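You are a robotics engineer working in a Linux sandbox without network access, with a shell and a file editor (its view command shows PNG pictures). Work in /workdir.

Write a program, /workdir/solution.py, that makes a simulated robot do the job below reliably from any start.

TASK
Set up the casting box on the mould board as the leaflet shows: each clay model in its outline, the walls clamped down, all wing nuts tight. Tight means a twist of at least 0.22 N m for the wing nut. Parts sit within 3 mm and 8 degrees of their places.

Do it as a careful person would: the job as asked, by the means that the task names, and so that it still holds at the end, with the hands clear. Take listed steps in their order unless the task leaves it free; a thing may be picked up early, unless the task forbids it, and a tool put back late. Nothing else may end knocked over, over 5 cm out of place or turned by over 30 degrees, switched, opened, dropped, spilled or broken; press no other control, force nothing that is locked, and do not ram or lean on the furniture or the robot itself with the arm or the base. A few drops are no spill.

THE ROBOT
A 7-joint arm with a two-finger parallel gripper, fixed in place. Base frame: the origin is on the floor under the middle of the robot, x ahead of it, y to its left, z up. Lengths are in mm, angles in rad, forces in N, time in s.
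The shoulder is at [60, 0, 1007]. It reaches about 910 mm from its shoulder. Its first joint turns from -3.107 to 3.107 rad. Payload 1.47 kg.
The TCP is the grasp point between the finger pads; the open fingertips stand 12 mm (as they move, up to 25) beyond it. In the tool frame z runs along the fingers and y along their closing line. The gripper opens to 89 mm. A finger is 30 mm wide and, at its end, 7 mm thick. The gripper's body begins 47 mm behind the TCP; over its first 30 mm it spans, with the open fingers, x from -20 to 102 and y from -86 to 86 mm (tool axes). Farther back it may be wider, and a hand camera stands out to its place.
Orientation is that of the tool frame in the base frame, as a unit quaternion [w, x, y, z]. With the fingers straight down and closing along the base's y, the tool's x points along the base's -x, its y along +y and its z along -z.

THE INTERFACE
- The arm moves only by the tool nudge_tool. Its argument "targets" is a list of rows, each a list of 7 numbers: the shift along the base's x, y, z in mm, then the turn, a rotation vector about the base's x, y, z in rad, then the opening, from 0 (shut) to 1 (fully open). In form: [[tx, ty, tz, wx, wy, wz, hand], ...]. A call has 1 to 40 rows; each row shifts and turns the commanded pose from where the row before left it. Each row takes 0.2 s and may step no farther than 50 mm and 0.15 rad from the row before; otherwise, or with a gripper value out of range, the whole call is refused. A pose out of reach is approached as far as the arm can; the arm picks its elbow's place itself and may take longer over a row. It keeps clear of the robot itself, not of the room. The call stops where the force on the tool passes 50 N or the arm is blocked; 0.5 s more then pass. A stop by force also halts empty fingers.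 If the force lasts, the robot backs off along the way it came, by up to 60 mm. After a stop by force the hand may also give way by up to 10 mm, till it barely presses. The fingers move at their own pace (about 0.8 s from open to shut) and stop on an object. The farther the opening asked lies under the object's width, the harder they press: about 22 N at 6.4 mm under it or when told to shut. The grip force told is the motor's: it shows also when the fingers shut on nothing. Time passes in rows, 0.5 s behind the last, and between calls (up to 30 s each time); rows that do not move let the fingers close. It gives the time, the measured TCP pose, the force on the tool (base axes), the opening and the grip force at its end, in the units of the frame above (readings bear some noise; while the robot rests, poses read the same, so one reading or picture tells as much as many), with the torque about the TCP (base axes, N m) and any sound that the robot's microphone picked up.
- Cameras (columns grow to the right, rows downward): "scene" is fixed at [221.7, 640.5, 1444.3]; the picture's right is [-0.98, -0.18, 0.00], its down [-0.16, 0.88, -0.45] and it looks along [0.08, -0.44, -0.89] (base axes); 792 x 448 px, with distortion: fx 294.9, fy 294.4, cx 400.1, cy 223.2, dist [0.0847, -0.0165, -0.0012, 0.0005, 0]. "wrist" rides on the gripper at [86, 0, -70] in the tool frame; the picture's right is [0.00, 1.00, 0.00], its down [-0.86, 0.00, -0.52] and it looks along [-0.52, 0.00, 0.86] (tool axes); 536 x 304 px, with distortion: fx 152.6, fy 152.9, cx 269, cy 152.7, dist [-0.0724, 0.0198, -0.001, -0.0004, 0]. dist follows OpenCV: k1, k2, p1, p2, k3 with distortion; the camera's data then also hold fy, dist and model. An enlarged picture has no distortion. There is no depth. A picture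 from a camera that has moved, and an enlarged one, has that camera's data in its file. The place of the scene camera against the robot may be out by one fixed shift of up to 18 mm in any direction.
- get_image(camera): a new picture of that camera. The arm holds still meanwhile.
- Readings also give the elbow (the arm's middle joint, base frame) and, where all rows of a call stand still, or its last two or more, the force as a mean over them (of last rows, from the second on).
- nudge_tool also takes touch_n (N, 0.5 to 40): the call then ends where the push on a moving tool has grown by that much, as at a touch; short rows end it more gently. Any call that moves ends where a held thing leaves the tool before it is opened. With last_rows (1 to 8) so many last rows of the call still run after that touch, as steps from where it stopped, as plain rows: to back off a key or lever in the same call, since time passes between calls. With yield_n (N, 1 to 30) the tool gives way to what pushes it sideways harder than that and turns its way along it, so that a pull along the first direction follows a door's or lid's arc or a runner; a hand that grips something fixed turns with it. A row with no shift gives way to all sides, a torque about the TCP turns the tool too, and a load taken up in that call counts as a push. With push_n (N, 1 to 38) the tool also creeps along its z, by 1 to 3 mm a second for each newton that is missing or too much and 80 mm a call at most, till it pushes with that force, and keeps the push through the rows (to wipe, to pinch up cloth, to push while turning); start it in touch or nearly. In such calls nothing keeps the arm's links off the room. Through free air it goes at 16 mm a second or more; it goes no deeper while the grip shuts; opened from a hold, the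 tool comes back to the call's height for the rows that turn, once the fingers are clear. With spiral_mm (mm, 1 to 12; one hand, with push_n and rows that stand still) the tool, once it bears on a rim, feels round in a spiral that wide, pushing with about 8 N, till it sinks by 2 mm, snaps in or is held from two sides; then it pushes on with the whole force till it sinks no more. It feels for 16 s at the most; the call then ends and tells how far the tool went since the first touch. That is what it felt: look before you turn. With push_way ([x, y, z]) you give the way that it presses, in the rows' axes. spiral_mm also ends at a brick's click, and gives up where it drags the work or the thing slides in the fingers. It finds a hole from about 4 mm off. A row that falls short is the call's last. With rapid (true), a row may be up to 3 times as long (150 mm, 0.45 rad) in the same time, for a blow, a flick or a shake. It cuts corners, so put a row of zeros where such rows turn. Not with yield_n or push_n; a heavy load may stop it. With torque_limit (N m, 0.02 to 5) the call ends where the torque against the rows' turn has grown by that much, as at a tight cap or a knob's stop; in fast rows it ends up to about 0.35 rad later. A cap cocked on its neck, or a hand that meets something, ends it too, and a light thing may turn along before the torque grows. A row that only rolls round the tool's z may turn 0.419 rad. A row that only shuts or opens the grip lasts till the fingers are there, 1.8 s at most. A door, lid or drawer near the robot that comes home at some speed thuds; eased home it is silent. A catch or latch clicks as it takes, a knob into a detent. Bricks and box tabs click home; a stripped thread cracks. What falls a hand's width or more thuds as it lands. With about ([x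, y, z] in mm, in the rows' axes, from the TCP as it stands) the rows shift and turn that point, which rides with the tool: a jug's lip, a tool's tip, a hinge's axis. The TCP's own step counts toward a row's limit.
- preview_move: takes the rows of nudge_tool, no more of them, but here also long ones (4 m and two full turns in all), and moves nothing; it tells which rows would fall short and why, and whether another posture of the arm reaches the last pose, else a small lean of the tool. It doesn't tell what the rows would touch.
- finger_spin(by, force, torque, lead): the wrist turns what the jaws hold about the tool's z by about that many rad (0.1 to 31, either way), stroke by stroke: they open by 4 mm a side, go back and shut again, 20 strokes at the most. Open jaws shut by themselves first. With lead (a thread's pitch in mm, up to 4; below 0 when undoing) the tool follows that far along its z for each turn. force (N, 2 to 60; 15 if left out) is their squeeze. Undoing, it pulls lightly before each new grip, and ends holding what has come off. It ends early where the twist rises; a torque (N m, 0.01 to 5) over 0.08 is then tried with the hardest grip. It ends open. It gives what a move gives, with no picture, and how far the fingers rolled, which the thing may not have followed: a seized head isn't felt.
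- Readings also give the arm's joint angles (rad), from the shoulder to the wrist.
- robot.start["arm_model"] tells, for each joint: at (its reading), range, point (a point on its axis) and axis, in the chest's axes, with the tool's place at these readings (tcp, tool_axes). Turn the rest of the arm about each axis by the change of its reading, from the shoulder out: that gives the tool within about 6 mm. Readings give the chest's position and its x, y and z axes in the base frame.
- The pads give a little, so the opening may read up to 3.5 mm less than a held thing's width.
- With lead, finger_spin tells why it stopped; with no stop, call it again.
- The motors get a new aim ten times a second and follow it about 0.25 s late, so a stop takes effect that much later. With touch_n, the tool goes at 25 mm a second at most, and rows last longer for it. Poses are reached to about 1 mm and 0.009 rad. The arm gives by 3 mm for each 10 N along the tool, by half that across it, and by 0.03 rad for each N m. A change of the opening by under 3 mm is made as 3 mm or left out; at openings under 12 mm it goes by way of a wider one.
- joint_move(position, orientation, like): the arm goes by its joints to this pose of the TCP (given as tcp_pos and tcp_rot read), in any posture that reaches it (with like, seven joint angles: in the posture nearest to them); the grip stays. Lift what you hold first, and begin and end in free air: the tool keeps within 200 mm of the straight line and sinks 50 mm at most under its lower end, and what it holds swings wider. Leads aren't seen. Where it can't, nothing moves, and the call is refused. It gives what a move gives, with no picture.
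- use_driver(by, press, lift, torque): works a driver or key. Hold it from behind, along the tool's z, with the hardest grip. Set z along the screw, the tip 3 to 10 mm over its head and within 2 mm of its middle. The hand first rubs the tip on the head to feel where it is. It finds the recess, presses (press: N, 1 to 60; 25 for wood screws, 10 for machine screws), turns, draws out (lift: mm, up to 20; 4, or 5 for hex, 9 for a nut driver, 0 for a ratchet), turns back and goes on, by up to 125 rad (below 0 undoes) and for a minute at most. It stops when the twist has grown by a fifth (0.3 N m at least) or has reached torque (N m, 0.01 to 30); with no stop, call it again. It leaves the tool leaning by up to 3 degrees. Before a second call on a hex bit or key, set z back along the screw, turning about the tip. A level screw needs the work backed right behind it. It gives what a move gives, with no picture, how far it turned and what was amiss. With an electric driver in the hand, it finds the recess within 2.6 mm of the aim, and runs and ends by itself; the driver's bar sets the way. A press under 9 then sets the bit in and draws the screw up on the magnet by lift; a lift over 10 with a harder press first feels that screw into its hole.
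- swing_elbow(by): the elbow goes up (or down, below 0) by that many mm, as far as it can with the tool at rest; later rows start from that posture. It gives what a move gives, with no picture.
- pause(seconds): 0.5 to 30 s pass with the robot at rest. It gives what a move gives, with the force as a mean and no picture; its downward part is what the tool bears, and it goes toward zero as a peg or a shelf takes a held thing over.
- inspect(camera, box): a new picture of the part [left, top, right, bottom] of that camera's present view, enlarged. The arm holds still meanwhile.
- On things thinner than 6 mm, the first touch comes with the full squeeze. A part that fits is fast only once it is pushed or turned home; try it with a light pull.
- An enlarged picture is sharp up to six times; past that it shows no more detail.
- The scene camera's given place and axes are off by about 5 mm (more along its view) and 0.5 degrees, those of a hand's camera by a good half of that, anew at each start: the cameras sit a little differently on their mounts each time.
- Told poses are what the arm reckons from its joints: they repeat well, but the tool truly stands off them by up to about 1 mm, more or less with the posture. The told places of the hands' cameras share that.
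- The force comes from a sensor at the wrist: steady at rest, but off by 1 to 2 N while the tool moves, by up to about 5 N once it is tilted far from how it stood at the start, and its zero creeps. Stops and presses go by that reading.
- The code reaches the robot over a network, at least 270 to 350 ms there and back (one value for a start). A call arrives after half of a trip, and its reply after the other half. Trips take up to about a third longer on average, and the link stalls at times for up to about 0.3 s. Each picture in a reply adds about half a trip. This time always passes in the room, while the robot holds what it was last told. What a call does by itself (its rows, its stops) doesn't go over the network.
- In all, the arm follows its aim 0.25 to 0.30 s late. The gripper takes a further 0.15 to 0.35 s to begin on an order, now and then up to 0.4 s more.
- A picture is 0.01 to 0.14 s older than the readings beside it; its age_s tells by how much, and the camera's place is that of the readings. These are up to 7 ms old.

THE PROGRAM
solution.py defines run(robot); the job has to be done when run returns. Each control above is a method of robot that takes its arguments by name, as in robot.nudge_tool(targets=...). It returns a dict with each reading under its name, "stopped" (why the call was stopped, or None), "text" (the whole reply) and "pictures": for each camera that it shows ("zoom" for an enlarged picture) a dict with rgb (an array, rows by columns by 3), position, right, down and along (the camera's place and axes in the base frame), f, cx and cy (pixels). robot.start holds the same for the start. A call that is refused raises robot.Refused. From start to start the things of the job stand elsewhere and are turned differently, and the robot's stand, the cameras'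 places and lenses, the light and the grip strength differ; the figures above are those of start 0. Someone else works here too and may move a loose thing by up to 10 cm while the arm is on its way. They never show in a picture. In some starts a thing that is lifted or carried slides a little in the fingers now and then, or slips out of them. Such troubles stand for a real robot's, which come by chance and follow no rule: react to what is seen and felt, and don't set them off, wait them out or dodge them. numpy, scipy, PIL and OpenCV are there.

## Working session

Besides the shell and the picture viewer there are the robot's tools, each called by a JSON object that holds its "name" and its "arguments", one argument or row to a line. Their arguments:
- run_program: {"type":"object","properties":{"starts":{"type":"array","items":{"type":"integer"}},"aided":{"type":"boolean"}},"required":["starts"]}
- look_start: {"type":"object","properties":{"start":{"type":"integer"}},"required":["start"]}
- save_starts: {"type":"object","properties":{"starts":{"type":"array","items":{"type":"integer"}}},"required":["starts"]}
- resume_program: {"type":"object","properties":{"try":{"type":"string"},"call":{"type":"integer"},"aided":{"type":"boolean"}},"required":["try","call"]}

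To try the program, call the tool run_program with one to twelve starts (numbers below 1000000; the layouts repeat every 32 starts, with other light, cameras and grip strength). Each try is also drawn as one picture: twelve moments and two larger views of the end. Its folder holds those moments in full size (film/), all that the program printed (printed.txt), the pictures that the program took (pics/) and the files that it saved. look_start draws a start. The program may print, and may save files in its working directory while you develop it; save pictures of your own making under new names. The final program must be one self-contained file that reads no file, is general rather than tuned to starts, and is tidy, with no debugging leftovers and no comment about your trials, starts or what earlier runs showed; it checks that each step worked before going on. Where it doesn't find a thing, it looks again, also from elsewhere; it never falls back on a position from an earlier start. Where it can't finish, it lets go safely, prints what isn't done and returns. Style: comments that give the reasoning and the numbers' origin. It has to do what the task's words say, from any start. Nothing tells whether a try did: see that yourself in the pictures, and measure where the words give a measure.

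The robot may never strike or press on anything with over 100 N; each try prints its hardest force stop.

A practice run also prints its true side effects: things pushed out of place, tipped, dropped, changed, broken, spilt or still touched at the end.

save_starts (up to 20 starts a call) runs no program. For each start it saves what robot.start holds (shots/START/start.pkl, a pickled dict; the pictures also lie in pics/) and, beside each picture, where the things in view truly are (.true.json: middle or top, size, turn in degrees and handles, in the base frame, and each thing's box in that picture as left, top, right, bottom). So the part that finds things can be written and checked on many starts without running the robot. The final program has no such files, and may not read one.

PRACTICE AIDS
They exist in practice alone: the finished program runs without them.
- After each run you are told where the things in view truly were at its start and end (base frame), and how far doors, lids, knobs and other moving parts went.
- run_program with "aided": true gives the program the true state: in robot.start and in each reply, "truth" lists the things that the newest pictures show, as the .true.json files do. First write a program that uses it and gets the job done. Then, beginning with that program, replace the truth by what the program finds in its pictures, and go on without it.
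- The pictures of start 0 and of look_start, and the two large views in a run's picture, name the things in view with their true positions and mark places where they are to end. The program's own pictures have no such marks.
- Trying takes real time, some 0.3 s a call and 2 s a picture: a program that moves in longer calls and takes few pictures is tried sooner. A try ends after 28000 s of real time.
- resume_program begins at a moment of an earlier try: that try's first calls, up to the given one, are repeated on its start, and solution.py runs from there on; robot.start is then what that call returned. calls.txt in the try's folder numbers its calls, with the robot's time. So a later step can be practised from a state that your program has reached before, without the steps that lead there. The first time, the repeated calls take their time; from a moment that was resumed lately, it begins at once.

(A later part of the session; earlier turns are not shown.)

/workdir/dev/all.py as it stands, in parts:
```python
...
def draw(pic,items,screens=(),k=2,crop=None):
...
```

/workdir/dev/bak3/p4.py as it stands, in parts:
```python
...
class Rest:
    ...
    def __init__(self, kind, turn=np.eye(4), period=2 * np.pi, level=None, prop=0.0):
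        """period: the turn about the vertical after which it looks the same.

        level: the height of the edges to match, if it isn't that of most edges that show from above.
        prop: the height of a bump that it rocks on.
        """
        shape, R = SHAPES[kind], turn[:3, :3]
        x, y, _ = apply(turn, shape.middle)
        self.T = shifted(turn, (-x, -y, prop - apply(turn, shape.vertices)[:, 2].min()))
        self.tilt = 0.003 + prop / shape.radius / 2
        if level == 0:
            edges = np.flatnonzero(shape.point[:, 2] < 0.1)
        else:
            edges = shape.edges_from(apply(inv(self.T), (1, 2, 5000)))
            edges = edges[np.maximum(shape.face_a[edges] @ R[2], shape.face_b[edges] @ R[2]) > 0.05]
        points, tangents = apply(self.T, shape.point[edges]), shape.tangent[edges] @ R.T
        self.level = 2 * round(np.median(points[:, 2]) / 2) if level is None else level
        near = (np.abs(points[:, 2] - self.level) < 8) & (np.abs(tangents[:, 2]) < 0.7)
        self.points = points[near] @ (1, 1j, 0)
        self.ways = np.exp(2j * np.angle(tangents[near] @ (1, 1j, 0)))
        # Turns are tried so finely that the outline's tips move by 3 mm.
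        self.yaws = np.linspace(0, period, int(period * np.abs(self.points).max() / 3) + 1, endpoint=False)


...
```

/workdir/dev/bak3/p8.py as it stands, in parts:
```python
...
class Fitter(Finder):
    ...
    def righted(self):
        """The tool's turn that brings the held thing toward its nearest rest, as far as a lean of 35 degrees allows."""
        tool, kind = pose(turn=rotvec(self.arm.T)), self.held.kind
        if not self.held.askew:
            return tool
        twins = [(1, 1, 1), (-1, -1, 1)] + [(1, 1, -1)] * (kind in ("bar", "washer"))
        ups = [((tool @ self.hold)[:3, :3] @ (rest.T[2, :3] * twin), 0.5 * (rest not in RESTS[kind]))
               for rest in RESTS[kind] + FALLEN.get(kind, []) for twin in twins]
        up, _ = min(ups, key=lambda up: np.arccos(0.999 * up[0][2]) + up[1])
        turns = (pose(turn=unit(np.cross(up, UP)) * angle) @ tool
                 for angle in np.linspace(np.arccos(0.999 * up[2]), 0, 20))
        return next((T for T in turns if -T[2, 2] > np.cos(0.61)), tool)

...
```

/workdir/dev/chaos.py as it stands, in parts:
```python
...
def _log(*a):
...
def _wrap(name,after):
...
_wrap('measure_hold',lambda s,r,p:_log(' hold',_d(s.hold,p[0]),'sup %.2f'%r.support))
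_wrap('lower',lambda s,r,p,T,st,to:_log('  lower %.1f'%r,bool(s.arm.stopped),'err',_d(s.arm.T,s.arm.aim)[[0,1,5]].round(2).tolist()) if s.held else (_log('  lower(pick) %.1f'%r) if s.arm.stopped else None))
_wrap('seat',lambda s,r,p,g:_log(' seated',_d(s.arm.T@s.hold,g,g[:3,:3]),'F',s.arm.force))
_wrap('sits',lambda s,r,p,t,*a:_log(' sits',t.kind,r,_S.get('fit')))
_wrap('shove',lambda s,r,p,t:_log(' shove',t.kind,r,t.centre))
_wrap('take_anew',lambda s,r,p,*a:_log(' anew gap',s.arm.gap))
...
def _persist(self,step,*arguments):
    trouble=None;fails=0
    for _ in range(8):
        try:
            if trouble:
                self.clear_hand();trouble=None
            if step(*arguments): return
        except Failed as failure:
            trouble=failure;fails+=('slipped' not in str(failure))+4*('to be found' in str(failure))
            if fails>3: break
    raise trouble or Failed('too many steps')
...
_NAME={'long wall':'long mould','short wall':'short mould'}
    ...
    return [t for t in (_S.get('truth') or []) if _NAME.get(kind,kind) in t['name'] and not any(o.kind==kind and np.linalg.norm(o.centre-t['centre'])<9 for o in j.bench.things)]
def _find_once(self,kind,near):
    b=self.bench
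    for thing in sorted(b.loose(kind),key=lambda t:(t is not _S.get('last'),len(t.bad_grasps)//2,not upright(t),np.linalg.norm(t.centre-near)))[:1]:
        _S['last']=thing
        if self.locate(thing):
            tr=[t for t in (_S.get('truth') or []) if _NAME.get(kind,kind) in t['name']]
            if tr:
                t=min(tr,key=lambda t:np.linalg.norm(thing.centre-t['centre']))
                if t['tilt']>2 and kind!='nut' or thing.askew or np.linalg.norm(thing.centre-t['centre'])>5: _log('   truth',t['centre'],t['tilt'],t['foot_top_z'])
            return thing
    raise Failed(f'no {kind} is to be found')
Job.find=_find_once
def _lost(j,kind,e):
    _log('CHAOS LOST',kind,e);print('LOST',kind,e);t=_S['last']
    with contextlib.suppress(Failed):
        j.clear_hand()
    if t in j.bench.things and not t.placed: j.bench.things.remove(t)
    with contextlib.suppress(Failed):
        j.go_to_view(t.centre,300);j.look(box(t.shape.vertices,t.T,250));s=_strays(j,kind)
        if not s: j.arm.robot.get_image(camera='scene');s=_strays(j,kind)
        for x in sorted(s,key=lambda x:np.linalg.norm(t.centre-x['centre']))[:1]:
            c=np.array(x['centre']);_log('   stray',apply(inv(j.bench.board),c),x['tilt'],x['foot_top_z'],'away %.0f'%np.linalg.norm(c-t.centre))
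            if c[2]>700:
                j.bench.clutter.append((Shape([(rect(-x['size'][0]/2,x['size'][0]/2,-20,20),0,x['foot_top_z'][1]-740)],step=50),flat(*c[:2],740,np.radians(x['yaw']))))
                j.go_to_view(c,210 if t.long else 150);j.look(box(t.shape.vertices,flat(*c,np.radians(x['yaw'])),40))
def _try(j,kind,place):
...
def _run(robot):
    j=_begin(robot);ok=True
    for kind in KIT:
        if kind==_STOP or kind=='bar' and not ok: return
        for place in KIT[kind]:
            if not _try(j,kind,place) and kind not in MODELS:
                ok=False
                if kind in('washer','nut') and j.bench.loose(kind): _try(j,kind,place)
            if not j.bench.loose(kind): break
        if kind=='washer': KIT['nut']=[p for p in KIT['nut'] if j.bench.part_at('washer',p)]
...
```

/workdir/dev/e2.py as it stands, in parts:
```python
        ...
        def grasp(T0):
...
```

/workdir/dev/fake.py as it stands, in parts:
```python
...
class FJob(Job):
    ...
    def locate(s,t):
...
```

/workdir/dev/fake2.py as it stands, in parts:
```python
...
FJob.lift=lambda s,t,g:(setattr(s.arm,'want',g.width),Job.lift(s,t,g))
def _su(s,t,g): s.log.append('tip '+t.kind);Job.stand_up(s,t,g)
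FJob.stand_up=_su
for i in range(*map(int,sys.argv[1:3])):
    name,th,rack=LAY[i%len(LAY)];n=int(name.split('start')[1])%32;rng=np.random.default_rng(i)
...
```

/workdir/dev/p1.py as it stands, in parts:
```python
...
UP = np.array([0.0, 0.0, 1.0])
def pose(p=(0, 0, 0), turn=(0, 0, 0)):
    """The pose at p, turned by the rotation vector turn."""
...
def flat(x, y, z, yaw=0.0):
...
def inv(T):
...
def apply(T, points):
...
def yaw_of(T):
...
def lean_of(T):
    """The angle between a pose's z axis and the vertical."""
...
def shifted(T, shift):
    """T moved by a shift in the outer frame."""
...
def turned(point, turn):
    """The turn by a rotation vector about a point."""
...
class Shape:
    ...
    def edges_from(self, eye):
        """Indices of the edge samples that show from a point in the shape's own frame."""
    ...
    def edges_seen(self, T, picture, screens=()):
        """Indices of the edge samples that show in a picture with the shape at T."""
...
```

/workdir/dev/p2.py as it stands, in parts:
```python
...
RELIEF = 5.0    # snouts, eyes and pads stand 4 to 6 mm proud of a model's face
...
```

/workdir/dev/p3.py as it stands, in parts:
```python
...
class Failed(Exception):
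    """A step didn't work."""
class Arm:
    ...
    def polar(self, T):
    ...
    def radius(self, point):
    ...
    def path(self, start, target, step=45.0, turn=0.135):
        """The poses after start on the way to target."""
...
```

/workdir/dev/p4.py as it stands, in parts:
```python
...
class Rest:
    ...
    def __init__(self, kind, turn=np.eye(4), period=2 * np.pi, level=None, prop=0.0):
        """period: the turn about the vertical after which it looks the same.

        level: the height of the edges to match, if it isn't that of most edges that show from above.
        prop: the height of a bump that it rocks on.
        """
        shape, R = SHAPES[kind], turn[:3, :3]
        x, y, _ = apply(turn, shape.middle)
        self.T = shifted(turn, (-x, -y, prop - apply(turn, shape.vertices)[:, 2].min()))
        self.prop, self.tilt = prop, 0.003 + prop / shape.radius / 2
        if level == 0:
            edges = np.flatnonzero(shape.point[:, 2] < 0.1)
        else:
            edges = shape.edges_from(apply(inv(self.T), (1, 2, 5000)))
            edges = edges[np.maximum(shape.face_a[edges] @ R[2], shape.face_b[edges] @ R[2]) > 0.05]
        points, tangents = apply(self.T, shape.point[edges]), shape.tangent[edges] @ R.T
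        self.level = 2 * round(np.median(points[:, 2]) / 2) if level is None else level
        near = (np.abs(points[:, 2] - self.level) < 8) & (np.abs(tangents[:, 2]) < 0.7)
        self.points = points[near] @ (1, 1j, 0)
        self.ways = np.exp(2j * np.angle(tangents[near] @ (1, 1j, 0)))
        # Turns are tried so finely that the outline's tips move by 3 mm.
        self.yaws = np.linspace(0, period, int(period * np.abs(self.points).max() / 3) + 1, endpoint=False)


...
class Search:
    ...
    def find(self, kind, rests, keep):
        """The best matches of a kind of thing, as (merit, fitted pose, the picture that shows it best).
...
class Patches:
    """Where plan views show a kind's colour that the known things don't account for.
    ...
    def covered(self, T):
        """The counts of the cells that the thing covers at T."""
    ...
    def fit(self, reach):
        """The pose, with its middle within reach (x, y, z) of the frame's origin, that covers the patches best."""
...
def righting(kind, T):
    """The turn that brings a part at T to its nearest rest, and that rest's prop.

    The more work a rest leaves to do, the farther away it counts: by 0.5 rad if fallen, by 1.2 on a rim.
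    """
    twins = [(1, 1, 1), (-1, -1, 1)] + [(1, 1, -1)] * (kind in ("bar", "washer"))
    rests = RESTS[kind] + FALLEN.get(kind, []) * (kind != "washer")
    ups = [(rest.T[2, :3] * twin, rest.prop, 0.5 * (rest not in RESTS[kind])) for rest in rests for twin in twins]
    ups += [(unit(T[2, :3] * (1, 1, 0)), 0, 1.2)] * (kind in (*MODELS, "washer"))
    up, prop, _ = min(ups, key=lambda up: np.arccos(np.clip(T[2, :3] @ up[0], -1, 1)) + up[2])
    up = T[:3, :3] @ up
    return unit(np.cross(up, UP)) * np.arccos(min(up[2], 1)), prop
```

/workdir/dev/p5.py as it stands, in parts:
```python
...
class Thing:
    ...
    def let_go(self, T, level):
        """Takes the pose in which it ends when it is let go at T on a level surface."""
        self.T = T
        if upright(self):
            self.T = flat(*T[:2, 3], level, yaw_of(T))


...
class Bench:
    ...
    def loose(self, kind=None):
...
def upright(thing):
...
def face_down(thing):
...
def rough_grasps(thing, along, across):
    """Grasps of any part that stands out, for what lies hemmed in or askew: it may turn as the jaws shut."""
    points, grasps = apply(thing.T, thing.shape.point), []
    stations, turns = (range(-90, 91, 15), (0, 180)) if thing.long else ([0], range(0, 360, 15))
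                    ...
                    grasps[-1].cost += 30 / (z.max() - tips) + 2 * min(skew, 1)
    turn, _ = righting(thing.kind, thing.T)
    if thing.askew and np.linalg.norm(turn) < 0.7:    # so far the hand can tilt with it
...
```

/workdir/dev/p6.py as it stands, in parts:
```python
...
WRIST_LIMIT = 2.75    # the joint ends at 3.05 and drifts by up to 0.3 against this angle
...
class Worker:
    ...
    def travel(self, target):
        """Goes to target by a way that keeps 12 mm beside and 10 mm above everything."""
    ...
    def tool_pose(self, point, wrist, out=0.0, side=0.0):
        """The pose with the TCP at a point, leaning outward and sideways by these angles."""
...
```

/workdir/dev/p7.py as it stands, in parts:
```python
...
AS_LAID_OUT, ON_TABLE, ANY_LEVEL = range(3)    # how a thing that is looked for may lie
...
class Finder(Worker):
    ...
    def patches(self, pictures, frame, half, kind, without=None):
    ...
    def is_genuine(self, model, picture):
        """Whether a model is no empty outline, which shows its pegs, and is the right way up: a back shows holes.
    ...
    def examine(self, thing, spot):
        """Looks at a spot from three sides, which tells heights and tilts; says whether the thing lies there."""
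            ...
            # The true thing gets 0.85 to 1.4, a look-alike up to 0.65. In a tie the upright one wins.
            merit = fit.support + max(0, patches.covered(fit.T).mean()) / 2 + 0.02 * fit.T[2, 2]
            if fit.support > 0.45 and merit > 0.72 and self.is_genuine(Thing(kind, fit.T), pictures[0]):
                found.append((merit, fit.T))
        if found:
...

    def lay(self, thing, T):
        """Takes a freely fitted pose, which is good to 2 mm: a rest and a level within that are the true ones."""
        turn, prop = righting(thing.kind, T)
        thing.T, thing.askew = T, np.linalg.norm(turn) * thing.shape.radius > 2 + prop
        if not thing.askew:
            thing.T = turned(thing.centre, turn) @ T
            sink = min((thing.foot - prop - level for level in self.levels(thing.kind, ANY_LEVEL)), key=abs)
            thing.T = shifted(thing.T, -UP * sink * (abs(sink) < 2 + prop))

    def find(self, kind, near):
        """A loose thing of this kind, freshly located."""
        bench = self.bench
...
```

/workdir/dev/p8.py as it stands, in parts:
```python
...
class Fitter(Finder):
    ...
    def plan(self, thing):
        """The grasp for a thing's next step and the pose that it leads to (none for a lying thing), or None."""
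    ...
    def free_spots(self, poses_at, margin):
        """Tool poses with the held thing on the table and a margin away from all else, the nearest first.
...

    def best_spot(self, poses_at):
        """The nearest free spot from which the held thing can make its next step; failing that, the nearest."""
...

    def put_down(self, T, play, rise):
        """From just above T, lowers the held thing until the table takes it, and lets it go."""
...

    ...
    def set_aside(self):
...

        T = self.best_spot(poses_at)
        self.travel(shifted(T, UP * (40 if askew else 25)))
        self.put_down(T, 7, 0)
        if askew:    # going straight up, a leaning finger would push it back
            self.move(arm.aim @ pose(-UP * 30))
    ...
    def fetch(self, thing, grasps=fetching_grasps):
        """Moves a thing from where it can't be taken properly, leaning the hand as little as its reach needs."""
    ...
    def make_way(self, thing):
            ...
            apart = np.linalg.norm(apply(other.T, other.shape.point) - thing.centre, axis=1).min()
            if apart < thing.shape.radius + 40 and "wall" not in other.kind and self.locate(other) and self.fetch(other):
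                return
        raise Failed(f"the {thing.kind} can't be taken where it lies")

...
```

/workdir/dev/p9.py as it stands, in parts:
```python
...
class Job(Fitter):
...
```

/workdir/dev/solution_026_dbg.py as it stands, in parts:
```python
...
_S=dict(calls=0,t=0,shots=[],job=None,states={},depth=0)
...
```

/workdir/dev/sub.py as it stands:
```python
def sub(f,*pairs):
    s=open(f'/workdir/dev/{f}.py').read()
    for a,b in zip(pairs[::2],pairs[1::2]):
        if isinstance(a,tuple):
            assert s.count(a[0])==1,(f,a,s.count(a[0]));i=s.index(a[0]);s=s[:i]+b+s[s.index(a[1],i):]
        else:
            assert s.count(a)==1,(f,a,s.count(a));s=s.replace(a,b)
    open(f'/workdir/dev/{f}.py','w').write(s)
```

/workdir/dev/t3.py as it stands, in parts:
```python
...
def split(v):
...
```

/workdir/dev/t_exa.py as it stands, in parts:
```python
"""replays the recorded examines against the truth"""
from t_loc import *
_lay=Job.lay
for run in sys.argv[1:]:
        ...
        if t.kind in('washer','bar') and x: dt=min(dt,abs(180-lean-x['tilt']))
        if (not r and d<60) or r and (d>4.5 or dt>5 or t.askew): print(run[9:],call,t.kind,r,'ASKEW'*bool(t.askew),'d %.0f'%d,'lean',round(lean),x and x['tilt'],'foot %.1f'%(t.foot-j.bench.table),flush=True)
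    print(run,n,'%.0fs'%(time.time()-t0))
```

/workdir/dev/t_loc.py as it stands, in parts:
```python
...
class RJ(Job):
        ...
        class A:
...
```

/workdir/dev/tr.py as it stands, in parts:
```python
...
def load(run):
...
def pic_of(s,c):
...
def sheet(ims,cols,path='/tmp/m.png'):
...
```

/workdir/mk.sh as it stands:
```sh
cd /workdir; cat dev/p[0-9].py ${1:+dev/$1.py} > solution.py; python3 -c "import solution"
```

```bash
cd /workdir && python3 - <<'E'
import sys;sys.path.insert(0,'dev')
from sub import sub
sub('p7','''        thing.T, thing.askew = T, np.linalg.norm(turn) * thing.shape.radius > 2 + prop
        if not thing.askew:
            thing.T = turned(thing.centre, turn) @ T
''','''        resting = turned(apply(T, thing.shape.middle), turn) @ T
        thing.T, thing.askew = T, np.linalg.norm(apply(resting - T, thing.shape.vertices), axis=1).max() > 2 + prop
        if not thing.askew:
            thing.T = resting
''')
E
cat > /tmp/a.py <<'E'
import sys;sys.path.insert(0,'dev')
from t_loc import *
import all as A
_r=A.refine;LOG=[]
def rf(sh,T,p,*a,**k):
    r=_r(sh,T,p,*a,**k)
    if len(p)>1: LOG.append([r,[len(sh.edges_seen(r.T,q,k['screens']))/len(sh.edges_from(apply(inv(r.T),q.eye))) for q in p]])
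    return r
A.refine=rf;_c=Patches.covered
def cv(s,T):
    r=_c(s,T)
    if LOG and LOG[-1][0].T is T: LOG[-1]+=[r.mean()]
    return r
Patches.covered=cv;ims=[]
for a in sys.argv[1:]:
    run,c=a.split(':');tr=load(run.replace('.','_start'));call,idx,spot,st=next(e for e in tr['examines'] if e[0]>=int(c))
    shots=[s for s in tr['shots'] if s['call']>call][:3];j=RJ(st,shots);t=j.bench.things[idx];LOG.clear();r=j.examine(t,spot)
    LOG.sort(key=lambda l:-l[0].support-l[2]/2);print(a,r,[('%.2f %.2f vis %.2f'%(l[0].support,l[2],np.mean(l[1]))) for l in LOG[:2]])
    ims+=[draw(pic_of(s,st['c']),[(t.shape,LOG[0][0].T)] if LOG else [],k=1) for s in shots]
sheet(ims[:12],3)
E
cp /tmp/a.py dev/t_e1.py; python3 dev/t_e1.py 031.65:225 031.67:294 031.68:303 031.68:297 031.67:300 031.65:327 031.69:551 031.68:560
```

```text
031.65:225 True ['0.77 -0.34 vis 0.84', '0.77 -0.34 vis 0.84']
031.67:294 True ['0.83 -0.40 vis 0.87', '0.83 -0.40 vis 0.87']
031.68:303 True ['0.74 0.01 vis 0.08', '0.74 0.01 vis 0.08']
031.68:297 False []
031.67:300 True ['0.80 0.22 vis 0.99', '0.80 0.22 vis 0.99']
031.65:327 True ['0.87 0.47 vis 0.86', '0.87 0.47 vis 0.86']
031.69:551 True ['0.75 0.85 vis 0.91', '0.75 0.85 vis 0.91']
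031.68:560 False []
```

View /tmp/m.png

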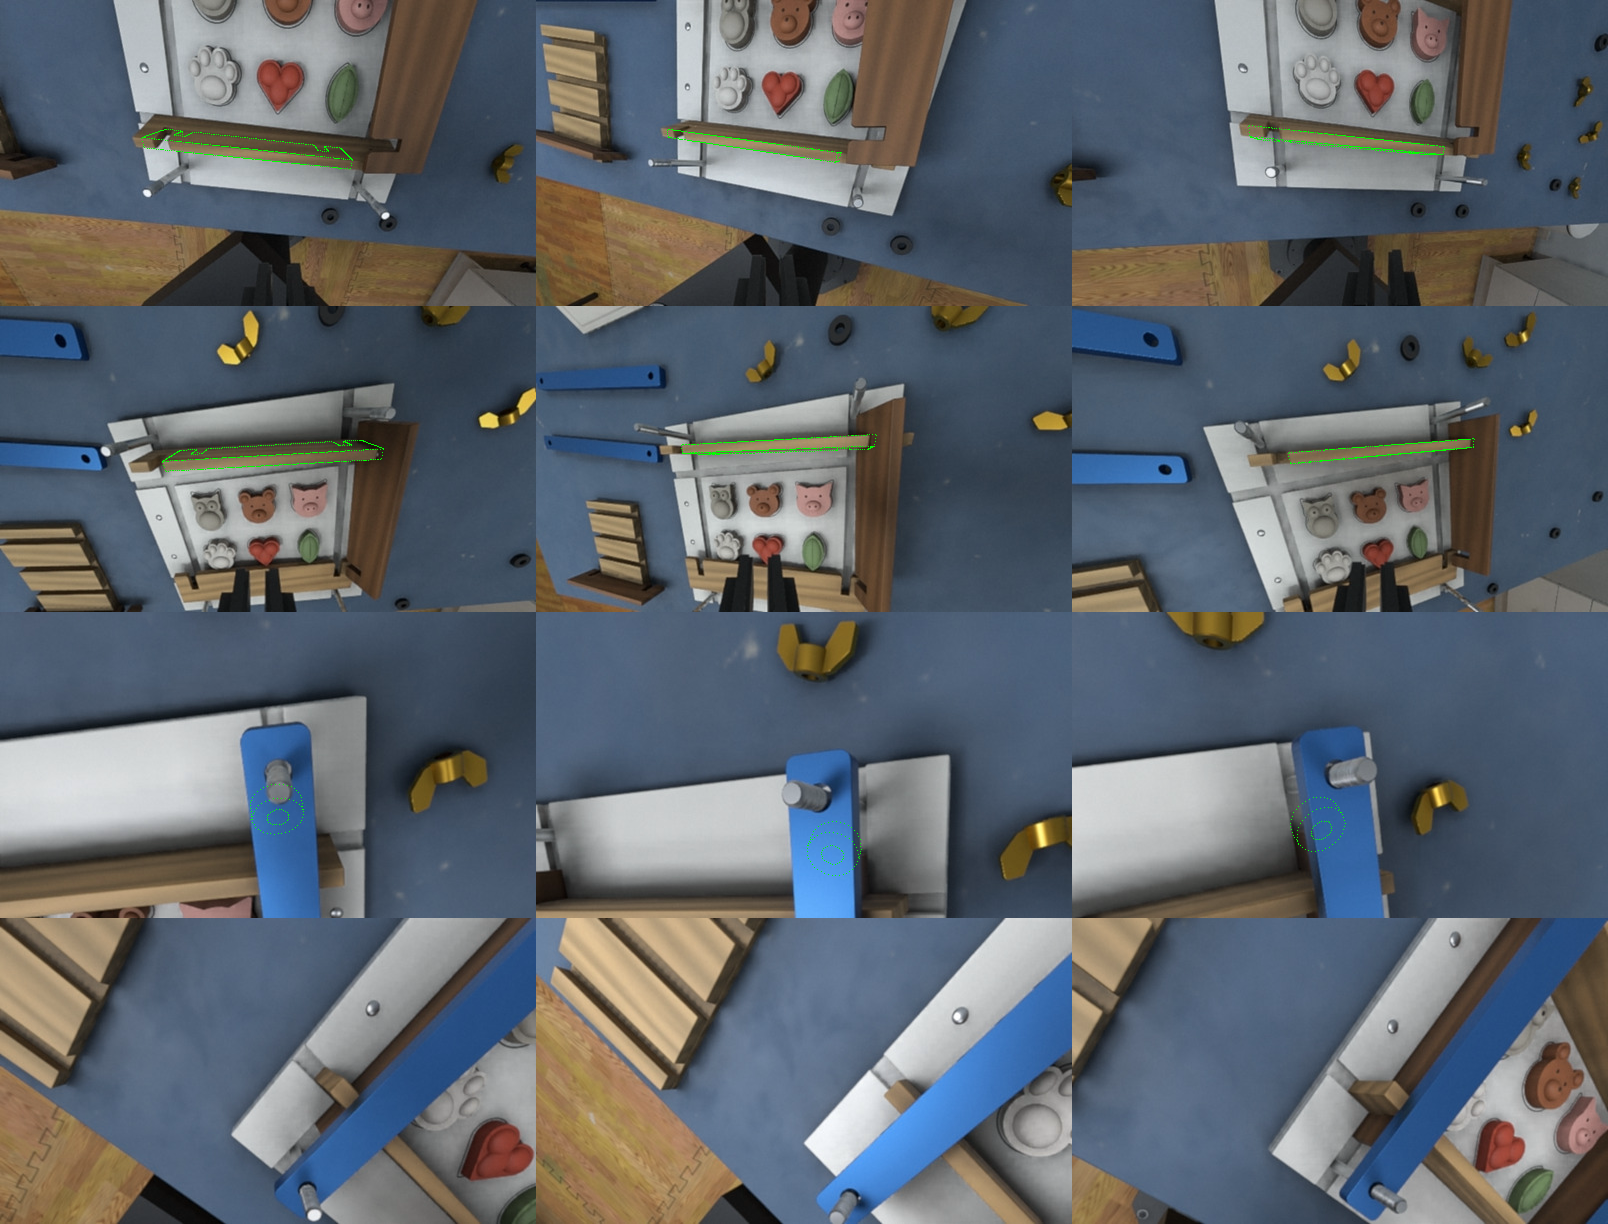

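```bash
cd /workdir && python3 - <<'E'
import sys;sys.path.insert(0,'dev')
from sub import sub
sub('p7','''            merit = fit.support + max(0, patches.covered(fit.T).mean()) / 2 + 0.02 * fit.T[2, 2]
            if fit.support > 0.45 and merit > 0.72 and self.is_genuine(Thing(kind, fit.T), pictures[0]):
''','''            merit = fit.support + patches.covered(fit.T).mean() / 2 + 0.02 * fit.T[2, 2]
            in_view = fit.count > len(shape.edges_from(apply(inv(fit.T), pictures[0].eye)))    # one full view's worth
            if in_view and fit.support > 0.45 and merit > 0.72 and self.is_genuine(Thing(kind, fit.T), pictures[0]):
''')
sub('t_exa',"_lay=Job.lay","""import all as A
_max=max;BEST=[]
def mx(*a,**k):
    r=_max(*a,**k)
    if isinstance(r,tuple) and len(r)==2 and np.shape(r[1])==(4,4): BEST.append('%s%.2f'%(j.bench.things[idx].kind[0],r[0]))
    return r
A.max=mx""","(time.time()-t0))","(time.time()-t0),' '.join(BEST));BEST.clear()","(d>4.5 or dt>5 or t.askew)","(999>d>5.5 or dt>12 or t.askew)")
E
sh mk.sh; (timeout 570 python3 dev/t_exa.py 031_start65 031_start66 031_start69 > /tmp/e1.txt 2>&1 & timeout 570 python3 dev/t_exa.py 031_start67 031_start68 031_start70 > /tmp/e2.txt 2>&1; wait); cat /tmp/e1.txt /tmp/e2.txt;  (timeout 280 python3 dev/fake2.py 0 10 > /tmp/f1.txt 2>&1 & timeout 280 python3 dev/fake2.py 10 20 > /tmp/f2.txt 2>&1; wait); cat /tmp/f1.txt /tmp/f2.txt | tr -d "'" | sed 's/ wall//g'
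```

```text
031_start65 22 123s o1.17 o1.17 o1.15 o1.18 s1.16 s1.23 s1.12 s1.29 s1.30 w1.31 w1.20 w1.32 w1.29 w1.33 w1.33 w1.27 w1.28 w1.30 n1.16 n1.07 n1.00
66 91 paw True ASKEW d 3 lean 11 11 foot 0.3
66 107 paw True ASKEW d 3 lean 11 12 foot 0.6
66 228 long wall True ASKEW d 1 lean 88 89 foot 0.5
66 344 short wall True ASKEW d 2 lean 92 91 foot 8.9
031_start66 7 54s p1.28 p1.31 p1.26 h1.36 l1.16 s1.10 s1.21
69 415 long wall True ASKEW d 1 lean 99 99 foot 6.9
69 532 long wall True ASKEW d 1 lean 3 3 foot 0.0
69 551 long wall True ASKEW d 2 lean 90 90 foot -0.3
69 576 short wall False  d 8 lean 0 0 foot 0.0
69 599 short wall False  d 1 lean 0 0 foot 6.0
031_start69 21 105s p1.35 p1.34 p1.35 p1.32 p1.35 p1.24 p1.34 l1.40 l1.18 l1.36 l1.31 l1.36 l1.29 l1.38 l1.32 l1.39 l1.28 l1.18 s0.84
67 188 long wall True ASKEW d 1 lean 67 68 foot 17.1
67 201 long wall True ASKEW d 0 lean 68 68 foot 16.8
67 215 long wall True ASKEW d 0 lean 68 68 foot 17.1
67 228 long wall True ASKEW d 0 lean 69 69 foot 16.5
67 300 short wall True ASKEW d 1 lean 22 23 foot 28.3
67 311 short wall False  d 22 lean 1 23 foot 63.7
67 317 short wall True ASKEW d 0 lean 22 23 foot 28.5
031_start67 9 81s p1.37 l1.25 l1.24 l1.24 l1.25 s0.93 s0.95
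031_start68 17 66s o1.09 s0.94 w0.96 w1.32 w1.35 w1.37 w1.31 w1.32 n0.94 n0.93 n0.95 n1.17
031_start70 19 79s p1.32 h1.34 l1.45 b1.45 w1.34 w1.35 w1.28 w1.18 w1.24 w1.29 w1.31 n1.01 n0.95 n0.96 n1.10 n1.10
10 18 030_start50 ok [tip heart, aside leaf, r 504, aside long, tip long, r 473, tip short] 8s
11 19 030_start51 ok [tip leaf, r 275, aside long, tip long, r 287, aside short, tip short] 9s
12 0 030_start64 ok [tip owl, aside leaf, r 643, aside long, tip long, r 547, tip short] 9s
13 1 030_start65 ok [tip bear, aside heart, r 470, tip long, r 449, aside short, tip short] 10s
14 1 031_start65 ok [tip pig, aside heart, r 334, tip long, r 424, aside short, tip short] 12s
15 2 031_start66 ok [tip paw, aside heart, r 494, aside long, tip long, r 472, aside short, tip short] 11s
16 3 031_start67 ok [aside pig, tip heart, aside leaf, r 371, tip long, r 352, tip short] 12s
17 4 031_start68 ok [tip leaf, r 291, tip long, r 324, aside short, tip short] 6s
18 5 031_start69 ok [tip owl, r 166, aside long, tip long, r 253, tip short] 6s
19 6 031_start70 ok [tip bear, noplace, r 589, r 391, tip short] 4s
```

```bash
cd /workdir && cat > dev/fake3.py <<'E'
"""fake2 with a trace of the slow steps"""
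src2=open('dev/fake2.py').read();i2=src2.index('for i in range(*');exec(src2[:i2])
def _tw(name):
    f=getattr(FJob,name)
    def g(s,*a,**k):
        t0=time.time();r='EXC'
        try: r=f(s,*a,**k);return r
        except Failed as e: r=e;raise
        finally:
            t=s.last;_p(name,t.kind,round(s.arm.radius(t.centre)),apply(inv(s.bench.board),t.centre).round(),round(np.degrees(lean_of(t.T))),r if not isinstance(r,np.ndarray) else '','%.0fs'%(time.time()-t0),flush=True)
    setattr(FJob,name,g)
for n in ('fetch','best_spot','stand_up'): _tw(n)
exec(src2[i2:])
E
(timeout 100 python3 dev/fake3.py 0 1 2>&1 | head -20) & (timeout 200 python3 dev/fake2.py 1 10 | tr -d "'" | sed 's/ wall//g'); wait
```

```text
best_spot owl 476 [185.  25.  -9.] 180  22s
fetch owl 637 [161. 193.  -9.] 180 True 22s
fetch owl 637 [161. 193.  -9.] 180 False 0s
best_spot owl 660 [325. 170. -12.] 180  23s
fetch owl 640 [163. 196. -12.] 180 True 23s
fetch owl 640 [163. 196. -12.] 180 False 0s
1 9 028_start41 ok [shove owl True, tip bear, r 165, aside long, tip long, r 282, aside short, tip short] 6s
2 10 028_start42 ok [tip pig, r 402, aside long, tip long, r 427, aside short, tip short] 8s
3 11 028_start43 ok [tip paw, r 491, tip long, r 491, tip short] 5s
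4 12 029_start44 ok [tip heart, aside leaf, r 311, aside long, tip long, r 500, aside short, tip short] 7s
5 13 029_start45 ok [tip leaf, r 468, aside long, tip long, r 465, aside short, tip short] 7s
6 14 029_start46 FAILED there is no free way for the hand [tip owl, aside paw, aside heart, r 802, aside long, aside long, aside long, aside long, aside long, aside long, aside long, aside long] 123s
7 15 029_start47 ok [tip bear, r 289, aside long, tip long, r 310, aside short, tip short] 5s
8 16 030_start48 ok [tip pig, r 519, shove long True, tip long, r 321, aside short, tip short] 6s
9 17 030_start49 ok [aside pig, tip paw, r 273, aside long, tip long, r 267, tip short] 9s
```

```bash
cd /workdir && python3 - <<'E'
import sys;sys.path.insert(0,'dev')
from sub import sub
sub('p5','''        self.T = T
        if upright(self):
            self.T = flat(*T[:2, 3], level, yaw_of(T))
''','''        self.T = turned(T[:3, 3], righting(self.kind, T)) @ T
        self.T = shifted(self.T, UP * (level + RELIEF * face_down(self) - self.foot))
''','turn, _ = righting','turn = righting')
sub('p8','turn, _ = righting','turn = righting')
sub('p4','self.prop, self.tilt = prop, 0.003','self.tilt = 0.003',", and that rest's prop.",".",'twin, rest.prop, 0.5','twin, 0.5','0)), 0, 1.2)','0)), 1.2)','up, prop, _ = min','up, _ = min','1)), prop\n','1))\n')
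sub('p7',('''    def lay(self''','''    def find(self, kind, near)'''),'''    def lay(self, thing, T):
        """Takes a freely fitted pose. That is good to 2.5 mm, so a rest within this distance is the true pose."""
        thing.T = T
        levels = [level for level in self.levels(thing.kind, ANY_LEVEL) if -2.5 < thing.foot - level < 3.5]
        thing.let_go(T, (levels + [thing.foot])[0])
        moved = np.linalg.norm(apply(thing.T - T, thing.shape.vertices), axis=1).max()
        thing.askew = moved > 2.5 + RELIEF * face_down(thing)
        if thing.askew:
            thing.T = T

''')
E
sh mk.sh; (timeout 100 python3 dev/fake3.py 0 1 2>&1 | tail -1) & (timeout 200 python3 dev/fake3.py 6 7 | grep wall | head -20); wait
```

```text
IndexError: tuple index out of rangeTraceback (most recent call last):
  File "/workdir/dev/fake3.py", line 13, in <module>
    exec(src2[i2:])
    ~~~~^^^^^^^^^^^
  File "<string>", line 14, in <module>
  File "/workdir/dev/p9.py", line 175, in assemble
    self.persist(self.install, kind, place)
    ~~~~~~~~~~~~^^^^^^^^^^^^^^^^^^^^^^^^^^^
  File "/workdir/dev/p9.py", line 165, in persist
    if step(*arguments):
       ~~~~^^^^^^^^^^^^
  File "/workdir/dev/p9.py", line 146, in install
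    self.stand_up(thing, grasp)
    ~~~~~~~~~~~~~^^^^^^^^^^^^^^
  File "/workdir/dev/fake3.py", line 7, in g
    try: r=f(s,*a,**k);return r
           ~^^^^^^^^^^
  File "<string>", line 4, in _su
  File "/workdir/dev/p8.py", line 245, in stand_up
    tipped = self.best_spot(poses_at)
  File "/workdir/dev/fake3.py", line 7, in g
    try: r=f(s,*a,**k);return r
           ~^^^^^^^^^^
  File "/workdir/dev/p8.py", line 114, in best_spot
    thing.let_go(T @ self.hold, self.bench.table)
    ~~~~~~~~~~~~^^^^^^^^^^^^^^^^^^^^^^^^^^^^^^^^^
  File "/workdir/dev/p5.py", line 40, in let_go
    self.T = turned(T[:3, 3], righting(self.kind, T)) @ T
                              ~~~~~~~~^^^^^^^^^^^^^^
  File "/workdir/dev/p4.py", line 310, in righting
    up, _ = min(ups, key=lambda up: np.arccos(np.clip(T[2, :3] @ up[0], -1, 1)) + up[2])
            ~~~^^^^^^^^^^^^^^^^^^^^^^^^^^^^^^^^^^^^^^^^^^^^^^^^^^^^^^^^^^^^^^^^^^^^^^^^^
  File "/workdir/dev/p4.py", line 310, in <lambda>
    up, _ = min(ups, key=lambda up: np.arccos(np.clip(T[2, :3] @ up[0], -1, 1)) + up[2])
                                                                                  ~~^^^
IndexError: tuple index out of range
```

```bash
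cd /workdir && sed -i 's/-1, 1)) + up\[2\])/-1, 1)) + up[1])/' dev/p4.py && sh mk.sh; (timeout 100 python3 dev/fake3.py 0 1 2>&1 | tail -1) & (timeout 200 python3 dev/fake3.py 6 7 | grep wall | head -20); wait
```

```text
0 8 028_start40 ok ['aside owl', 'tip owl', 'r 279', 'aside long wall', 'tip long wall', 'r 367', 'aside short wall', 'tip short wall'] 6s
best_spot long wall 585 [337. -29. -13.] 90  2s
fetch long wall 585 [337. -29. -13.] 90 there is no free way for the hand 5s
best_spot long wall 585 [337. -29. -13.] 90  2s
best_spot long wall 585 [337. -29. -13.] 90  2s
best_spot long wall 585 [337. -29. -13.] 90  2s
best_spot long wall 585 [337. -29. -13.] 90  2s
best_spot long wall 585 [337. -29. -13.] 90  2s
best_spot long wall 585 [337. -29. -13.] 90  2s
best_spot long wall 585 [337. -29. -13.] 90  2s
best_spot long wall 585 [337. -29. -13.] 90  2s
best_spot long wall 585 [337. -29. -13.] 90  2s
best_spot long wall 585 [337. -29. -13.] 90  2s
best_spot long wall 585 [337. -29. -13.] 90  2s
best_spot long wall 585 [337. -29. -13.] 90  2s
best_spot long wall 585 [337. -29. -13.] 90  2s
best_spot long wall 585 [337. -29. -13.] 90  2s
best_spot long wall 585 [337. -29. -13.] 90  2s
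best_spot long wall 585 [337. -29. -13.] 90  2s
best_spot long wall 585 [337. -29. -13.] 90  2s
best_spot long wall 585 [337. -29. -13.] 90  2s
```

```bash
cd /workdir && python3 - <<'E'
import sys;sys.path.insert(0,'dev')
from sub import sub
sub('p8',('''    def best_spot(self''','''    def put_down(self'''),'''    def go_to_spot(self, poses_at, above):
        """Travels to above(T) for a free spot T, if possible one from which the held thing can make its next step."""
        thing = self.held

        def spots():    # with room to topple, or for the fingers on any side, or just free
            for margin in (55, 32, 10)[not thing.askew:]:
                yield from itertools.islice(self.free_spots(poses_at, margin), 300)

        def promising(T):
            thing.let_go(T @ self.hold, self.bench.table)
            planned = self.plan(thing)
            # The wrist keeps 0.5 rad in hand, as the thing won't lie just as planned.
            return planned and abs(self.arm.polar(planned[0].T)[3]) < WRIST_LIMIT - 0.5

        best = [] if thing.askew else itertools.islice(filter(promising, spots()), 3)
        for T in itertools.chain(best, itertools.islice(spots(), 0, None, 25)):
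            with contextlib.suppress(NoWay):
                self.travel(above(T))
                return T
        raise Failed(f"there is no free spot for the {thing.kind}")

''',
'''        T = self.best_spot(poses_at)
        self.travel(shifted(T, UP * (40 if askew else 25)))
        self.put_down(T, 7, 0)
''','''        self.put_down(self.go_to_spot(poses_at, lambda T: shifted(T, UP * (40 if askew else 25))), 7, 0)
''',
'''        tipped = self.best_spot(poses_at)
        above = self.tool_pose(tipped[:3, 3] + UP * 100, 0)
        self.travel(above)
''','''        tipped = self.go_to_spot(poses_at, lambda T: self.tool_pose(T[:3, 3] + UP * 100, 0))
        above = self.arm.aim
''',
'''            if apart < thing.shape.radius + 40 and "wall" not in other.kind and self.locate(other) and self.fetch(other):
                return
''','''            close = apart < thing.shape.radius + 40
            if close and "wall" not in other.kind and self.locate(other) and self.fetch(other):
                return
''')
sub('dbg',"lambda s,r,p,T,st,to:","lambda s,r,p,T,st,to,*a:","_wrap('shove'","_wrap('review',lambda s,r,p:_log(' review',r))\n_wrap('shove'","_log(' sits',t.kind,r,_S.get('fit')))","_log(' sits',t.kind,r,_S.get('fit')) if not (r and a) else None)")
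E
sh mk.sh; (timeout 280 python3 dev/fake2.py 20 40 > /tmp/f1.txt 2>&1 & timeout 280 sh -c "python3 dev/fake2.py 6 7; python3 dev/fake2.py 40 60" > /tmp/f2.txt 2>&1; wait); cat /tmp/f1.txt /tmp/f2.txt | tr -d "'" | sed 's/ wall//g' | awk '{t=$NF+0} $4!="ok"||t>25{print} END{print NR}';  (timeout 280 python3 dev/fake.py 1000 1010 > /tmp/f1.txt 2>&1 & timeout 280 python3 dev/fake.py 1010 1020 > /tmp/f2.txt 2>&1; wait); cat /tmp/f1.txt /tmp/f2.txt | tr -d "'" | awk '{t=$NF+0} $4!="ok"||t>35{print} END{print NR}'
```

```text
27 15 029_start47 FAILED there is no free way for the hand [tip paw, r 294, tip long, tip long, tip long, tip long, tip long, tip long, tip long, tip long, tip long, tip long] 7s
41 9 028_start41 FAILED there is no free way for the hand [shove owl True, tip leaf, r 157] 12s
31
20
```

```bash
cd /workdir && python3 - <<'E'
import sys;sys.path.insert(0,'dev')
from sub import sub
sub('p8','''        for grasp in grasps:
            grasp.cost += 5 * sum(map(grasp.is_like, thing.bad_grasps))
''','''        for grasp in grasps:    # what has failed three times isn't tried again
            misses = sum(map(grasp.is_like, thing.bad_grasps))
            grasp.cost += 5 * misses if misses < 3 else np.inf
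''')
E
sh mk.sh; run(){ for i in $(seq $1 $2); do timeout 60 python3 dev/fake2.py $i $((i+1)) || echo "$i x x timeout"; done; }; (run 27 42 > /tmp/f1.txt 2>&1 & run 43 59 > /tmp/f2.txt 2>&1; wait); cat /tmp/f1.txt /tmp/f2.txt | tr -d "'" | sed 's/ wall//g' | awk '{t=$NF+0} $4!="ok"||t>25{print} END{print NR}'
```

```text
30 x x timeout
33
```

```bash
cd /workdir && sed -i "s/'best_spot'/'go_to_spot'/" dev/fake3.py; timeout 150 python3 dev/fake3.py 30 31 | head -14
```

```text
go_to_spot owl 382 [202.  51.  16.] 180  1s
fetch owl 382 [202.  51.  -7.] 180 True 1s
go_to_spot owl 515 [288. 184.  98.] 152  0s
stand_up owl 518 [289. 188. -12.] 0 None 0s
go_to_spot leaf 387 [282.  56.  13.] 0  0s
fetch leaf 387 [282.  56. -12.] 0 True 0s
fetch long wall 813 [-496.    5.  -14.] 90 False 2s
fetch long wall 813 [-496.    5.  -14.] 90 False 12s
go_to_spot long wall 813 [-496.    5.  -14.] 90  0s
fetch long wall 813 [-496.    5.  -14.] 90 True 0s
fetch long wall 813 [-496.    5.  -14.] 90 False 2s
fetch long wall 813 [-496.    5.  -14.] 90 False 11s
fetch long wall 813 [-496.    5.  -14.] 90 False 2s
fetch long wall 813 [-496.    5.  -14.] 90 False 12sTraceback (most recent call last):
  File "/workdir/dev/fake3.py", line 13, in <module>
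    exec(src2[i2:])
    ~~~~^^^^^^^^^^^
  File "<string>", line 24, in <module>
  File "/workdir/dev/p9.py", line 165, in persist
    if step(*arguments):
       ~~~~^^^^^^^^^^^^
  File "/workdir/dev/p9.py", line 144, in install
    self.make_way(thing)
    ~~~~~~~~~~~~~^^^^^^^
  File "/workdir/dev/p8.py", line 223, in make_way
    if not thing.askew and (self.fetch(thing) or not on_edge(thing) and self.shove(thing)):
                            ~~~~~~~~~~^^^^^^^
  File "/workdir/dev/fake3.py", line 10, in g
    t=s.last;_p(name,t.kind,round(s.arm.radius(t.centre)),apply(inv(s.bench.board),t.centre).round(),round(np.degrees(lean_of(t.T))),r if not isinstance(r,np.ndarray) else '','%.0fs'%(time.time()-t0),flush=True)
             ~~^^^^^^^^^^^^^^^^^^^^^^^^^^^^^^^^^^^^^^^^^^^^^^^^^^^^^^^^^^^^^^^^^^^^^^^^^^^^^^^^^^^^^^^^^^^^^^^^^^^^^^^^^^^^^^^^^^^^^^^^^^^^^^^^^^^^^^^^^^^^^^^^^^^^^^^^^^^^^^^^^^^^^^^^^^^^^^^^^^^^^^^^^^^^^^^^^^^^
BrokenPipeError: [Errno 32] Broken pipe
Exception ignored on flushing sys.stdout:
BrokenPipeError: [Errno 32] Broken pipe
```

```bash
cd /workdir && python3 - <<'E'
import sys;sys.path.insert(0,'dev')
from sub import sub
sub('labc','range(8)','range(13)','trouble=failure;fails+=','trouble=failure;self.shaken=True;fails+=','+4*(','+9*(','fails>3','fails>5',
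('def _find_once','def _lost'),'''_find0=Job.find
def _find_once(self,kind,near):
    _S['last']=(self.bench.loose(kind)+[_S.get('last')])[0]
    thing=_S['last']=_find0(self,kind,near)
    tr=[t for t in (_S.get('truth') or []) if _NAME.get(kind,kind) in t['name']]
    if tr:
        t=min(tr,key=lambda t:np.linalg.norm(thing.centre-t['centre']))
        if t['tilt']>2 and kind!='nut' or thing.askew or np.linalg.norm(thing.centre-t['centre'])>5: _log('   truth',t['centre'],t['tilt'],t['foot_top_z'])
    return thing
Job.find=_find_once
''')
sub('chaos_part',"if kind==_STOP or kind=='bar' and not ok: return","if kind==_STOP or kind in('bar','short wall','washer') and not ok: return","""                if kind in('washer','nut') and j.bench.loose(kind): _try(j,kind,place)
""","""                if not (kind in('washer','nut') and j.bench.loose(kind) and _try(j,kind,place)): break
""")
E
cat dev/dbg.py dev/labc.py dev/chaos_part.py > dev/chaos.py; echo "_P={'model':0.3,'long wall':0.5,'short wall':0.5,'bar':0.5,'washer':0.5,'nut':0.65};_MAX=1;_STOP=None" >> dev/chaos.py; sh mk.sh chaos
```

```text
(no output)
```

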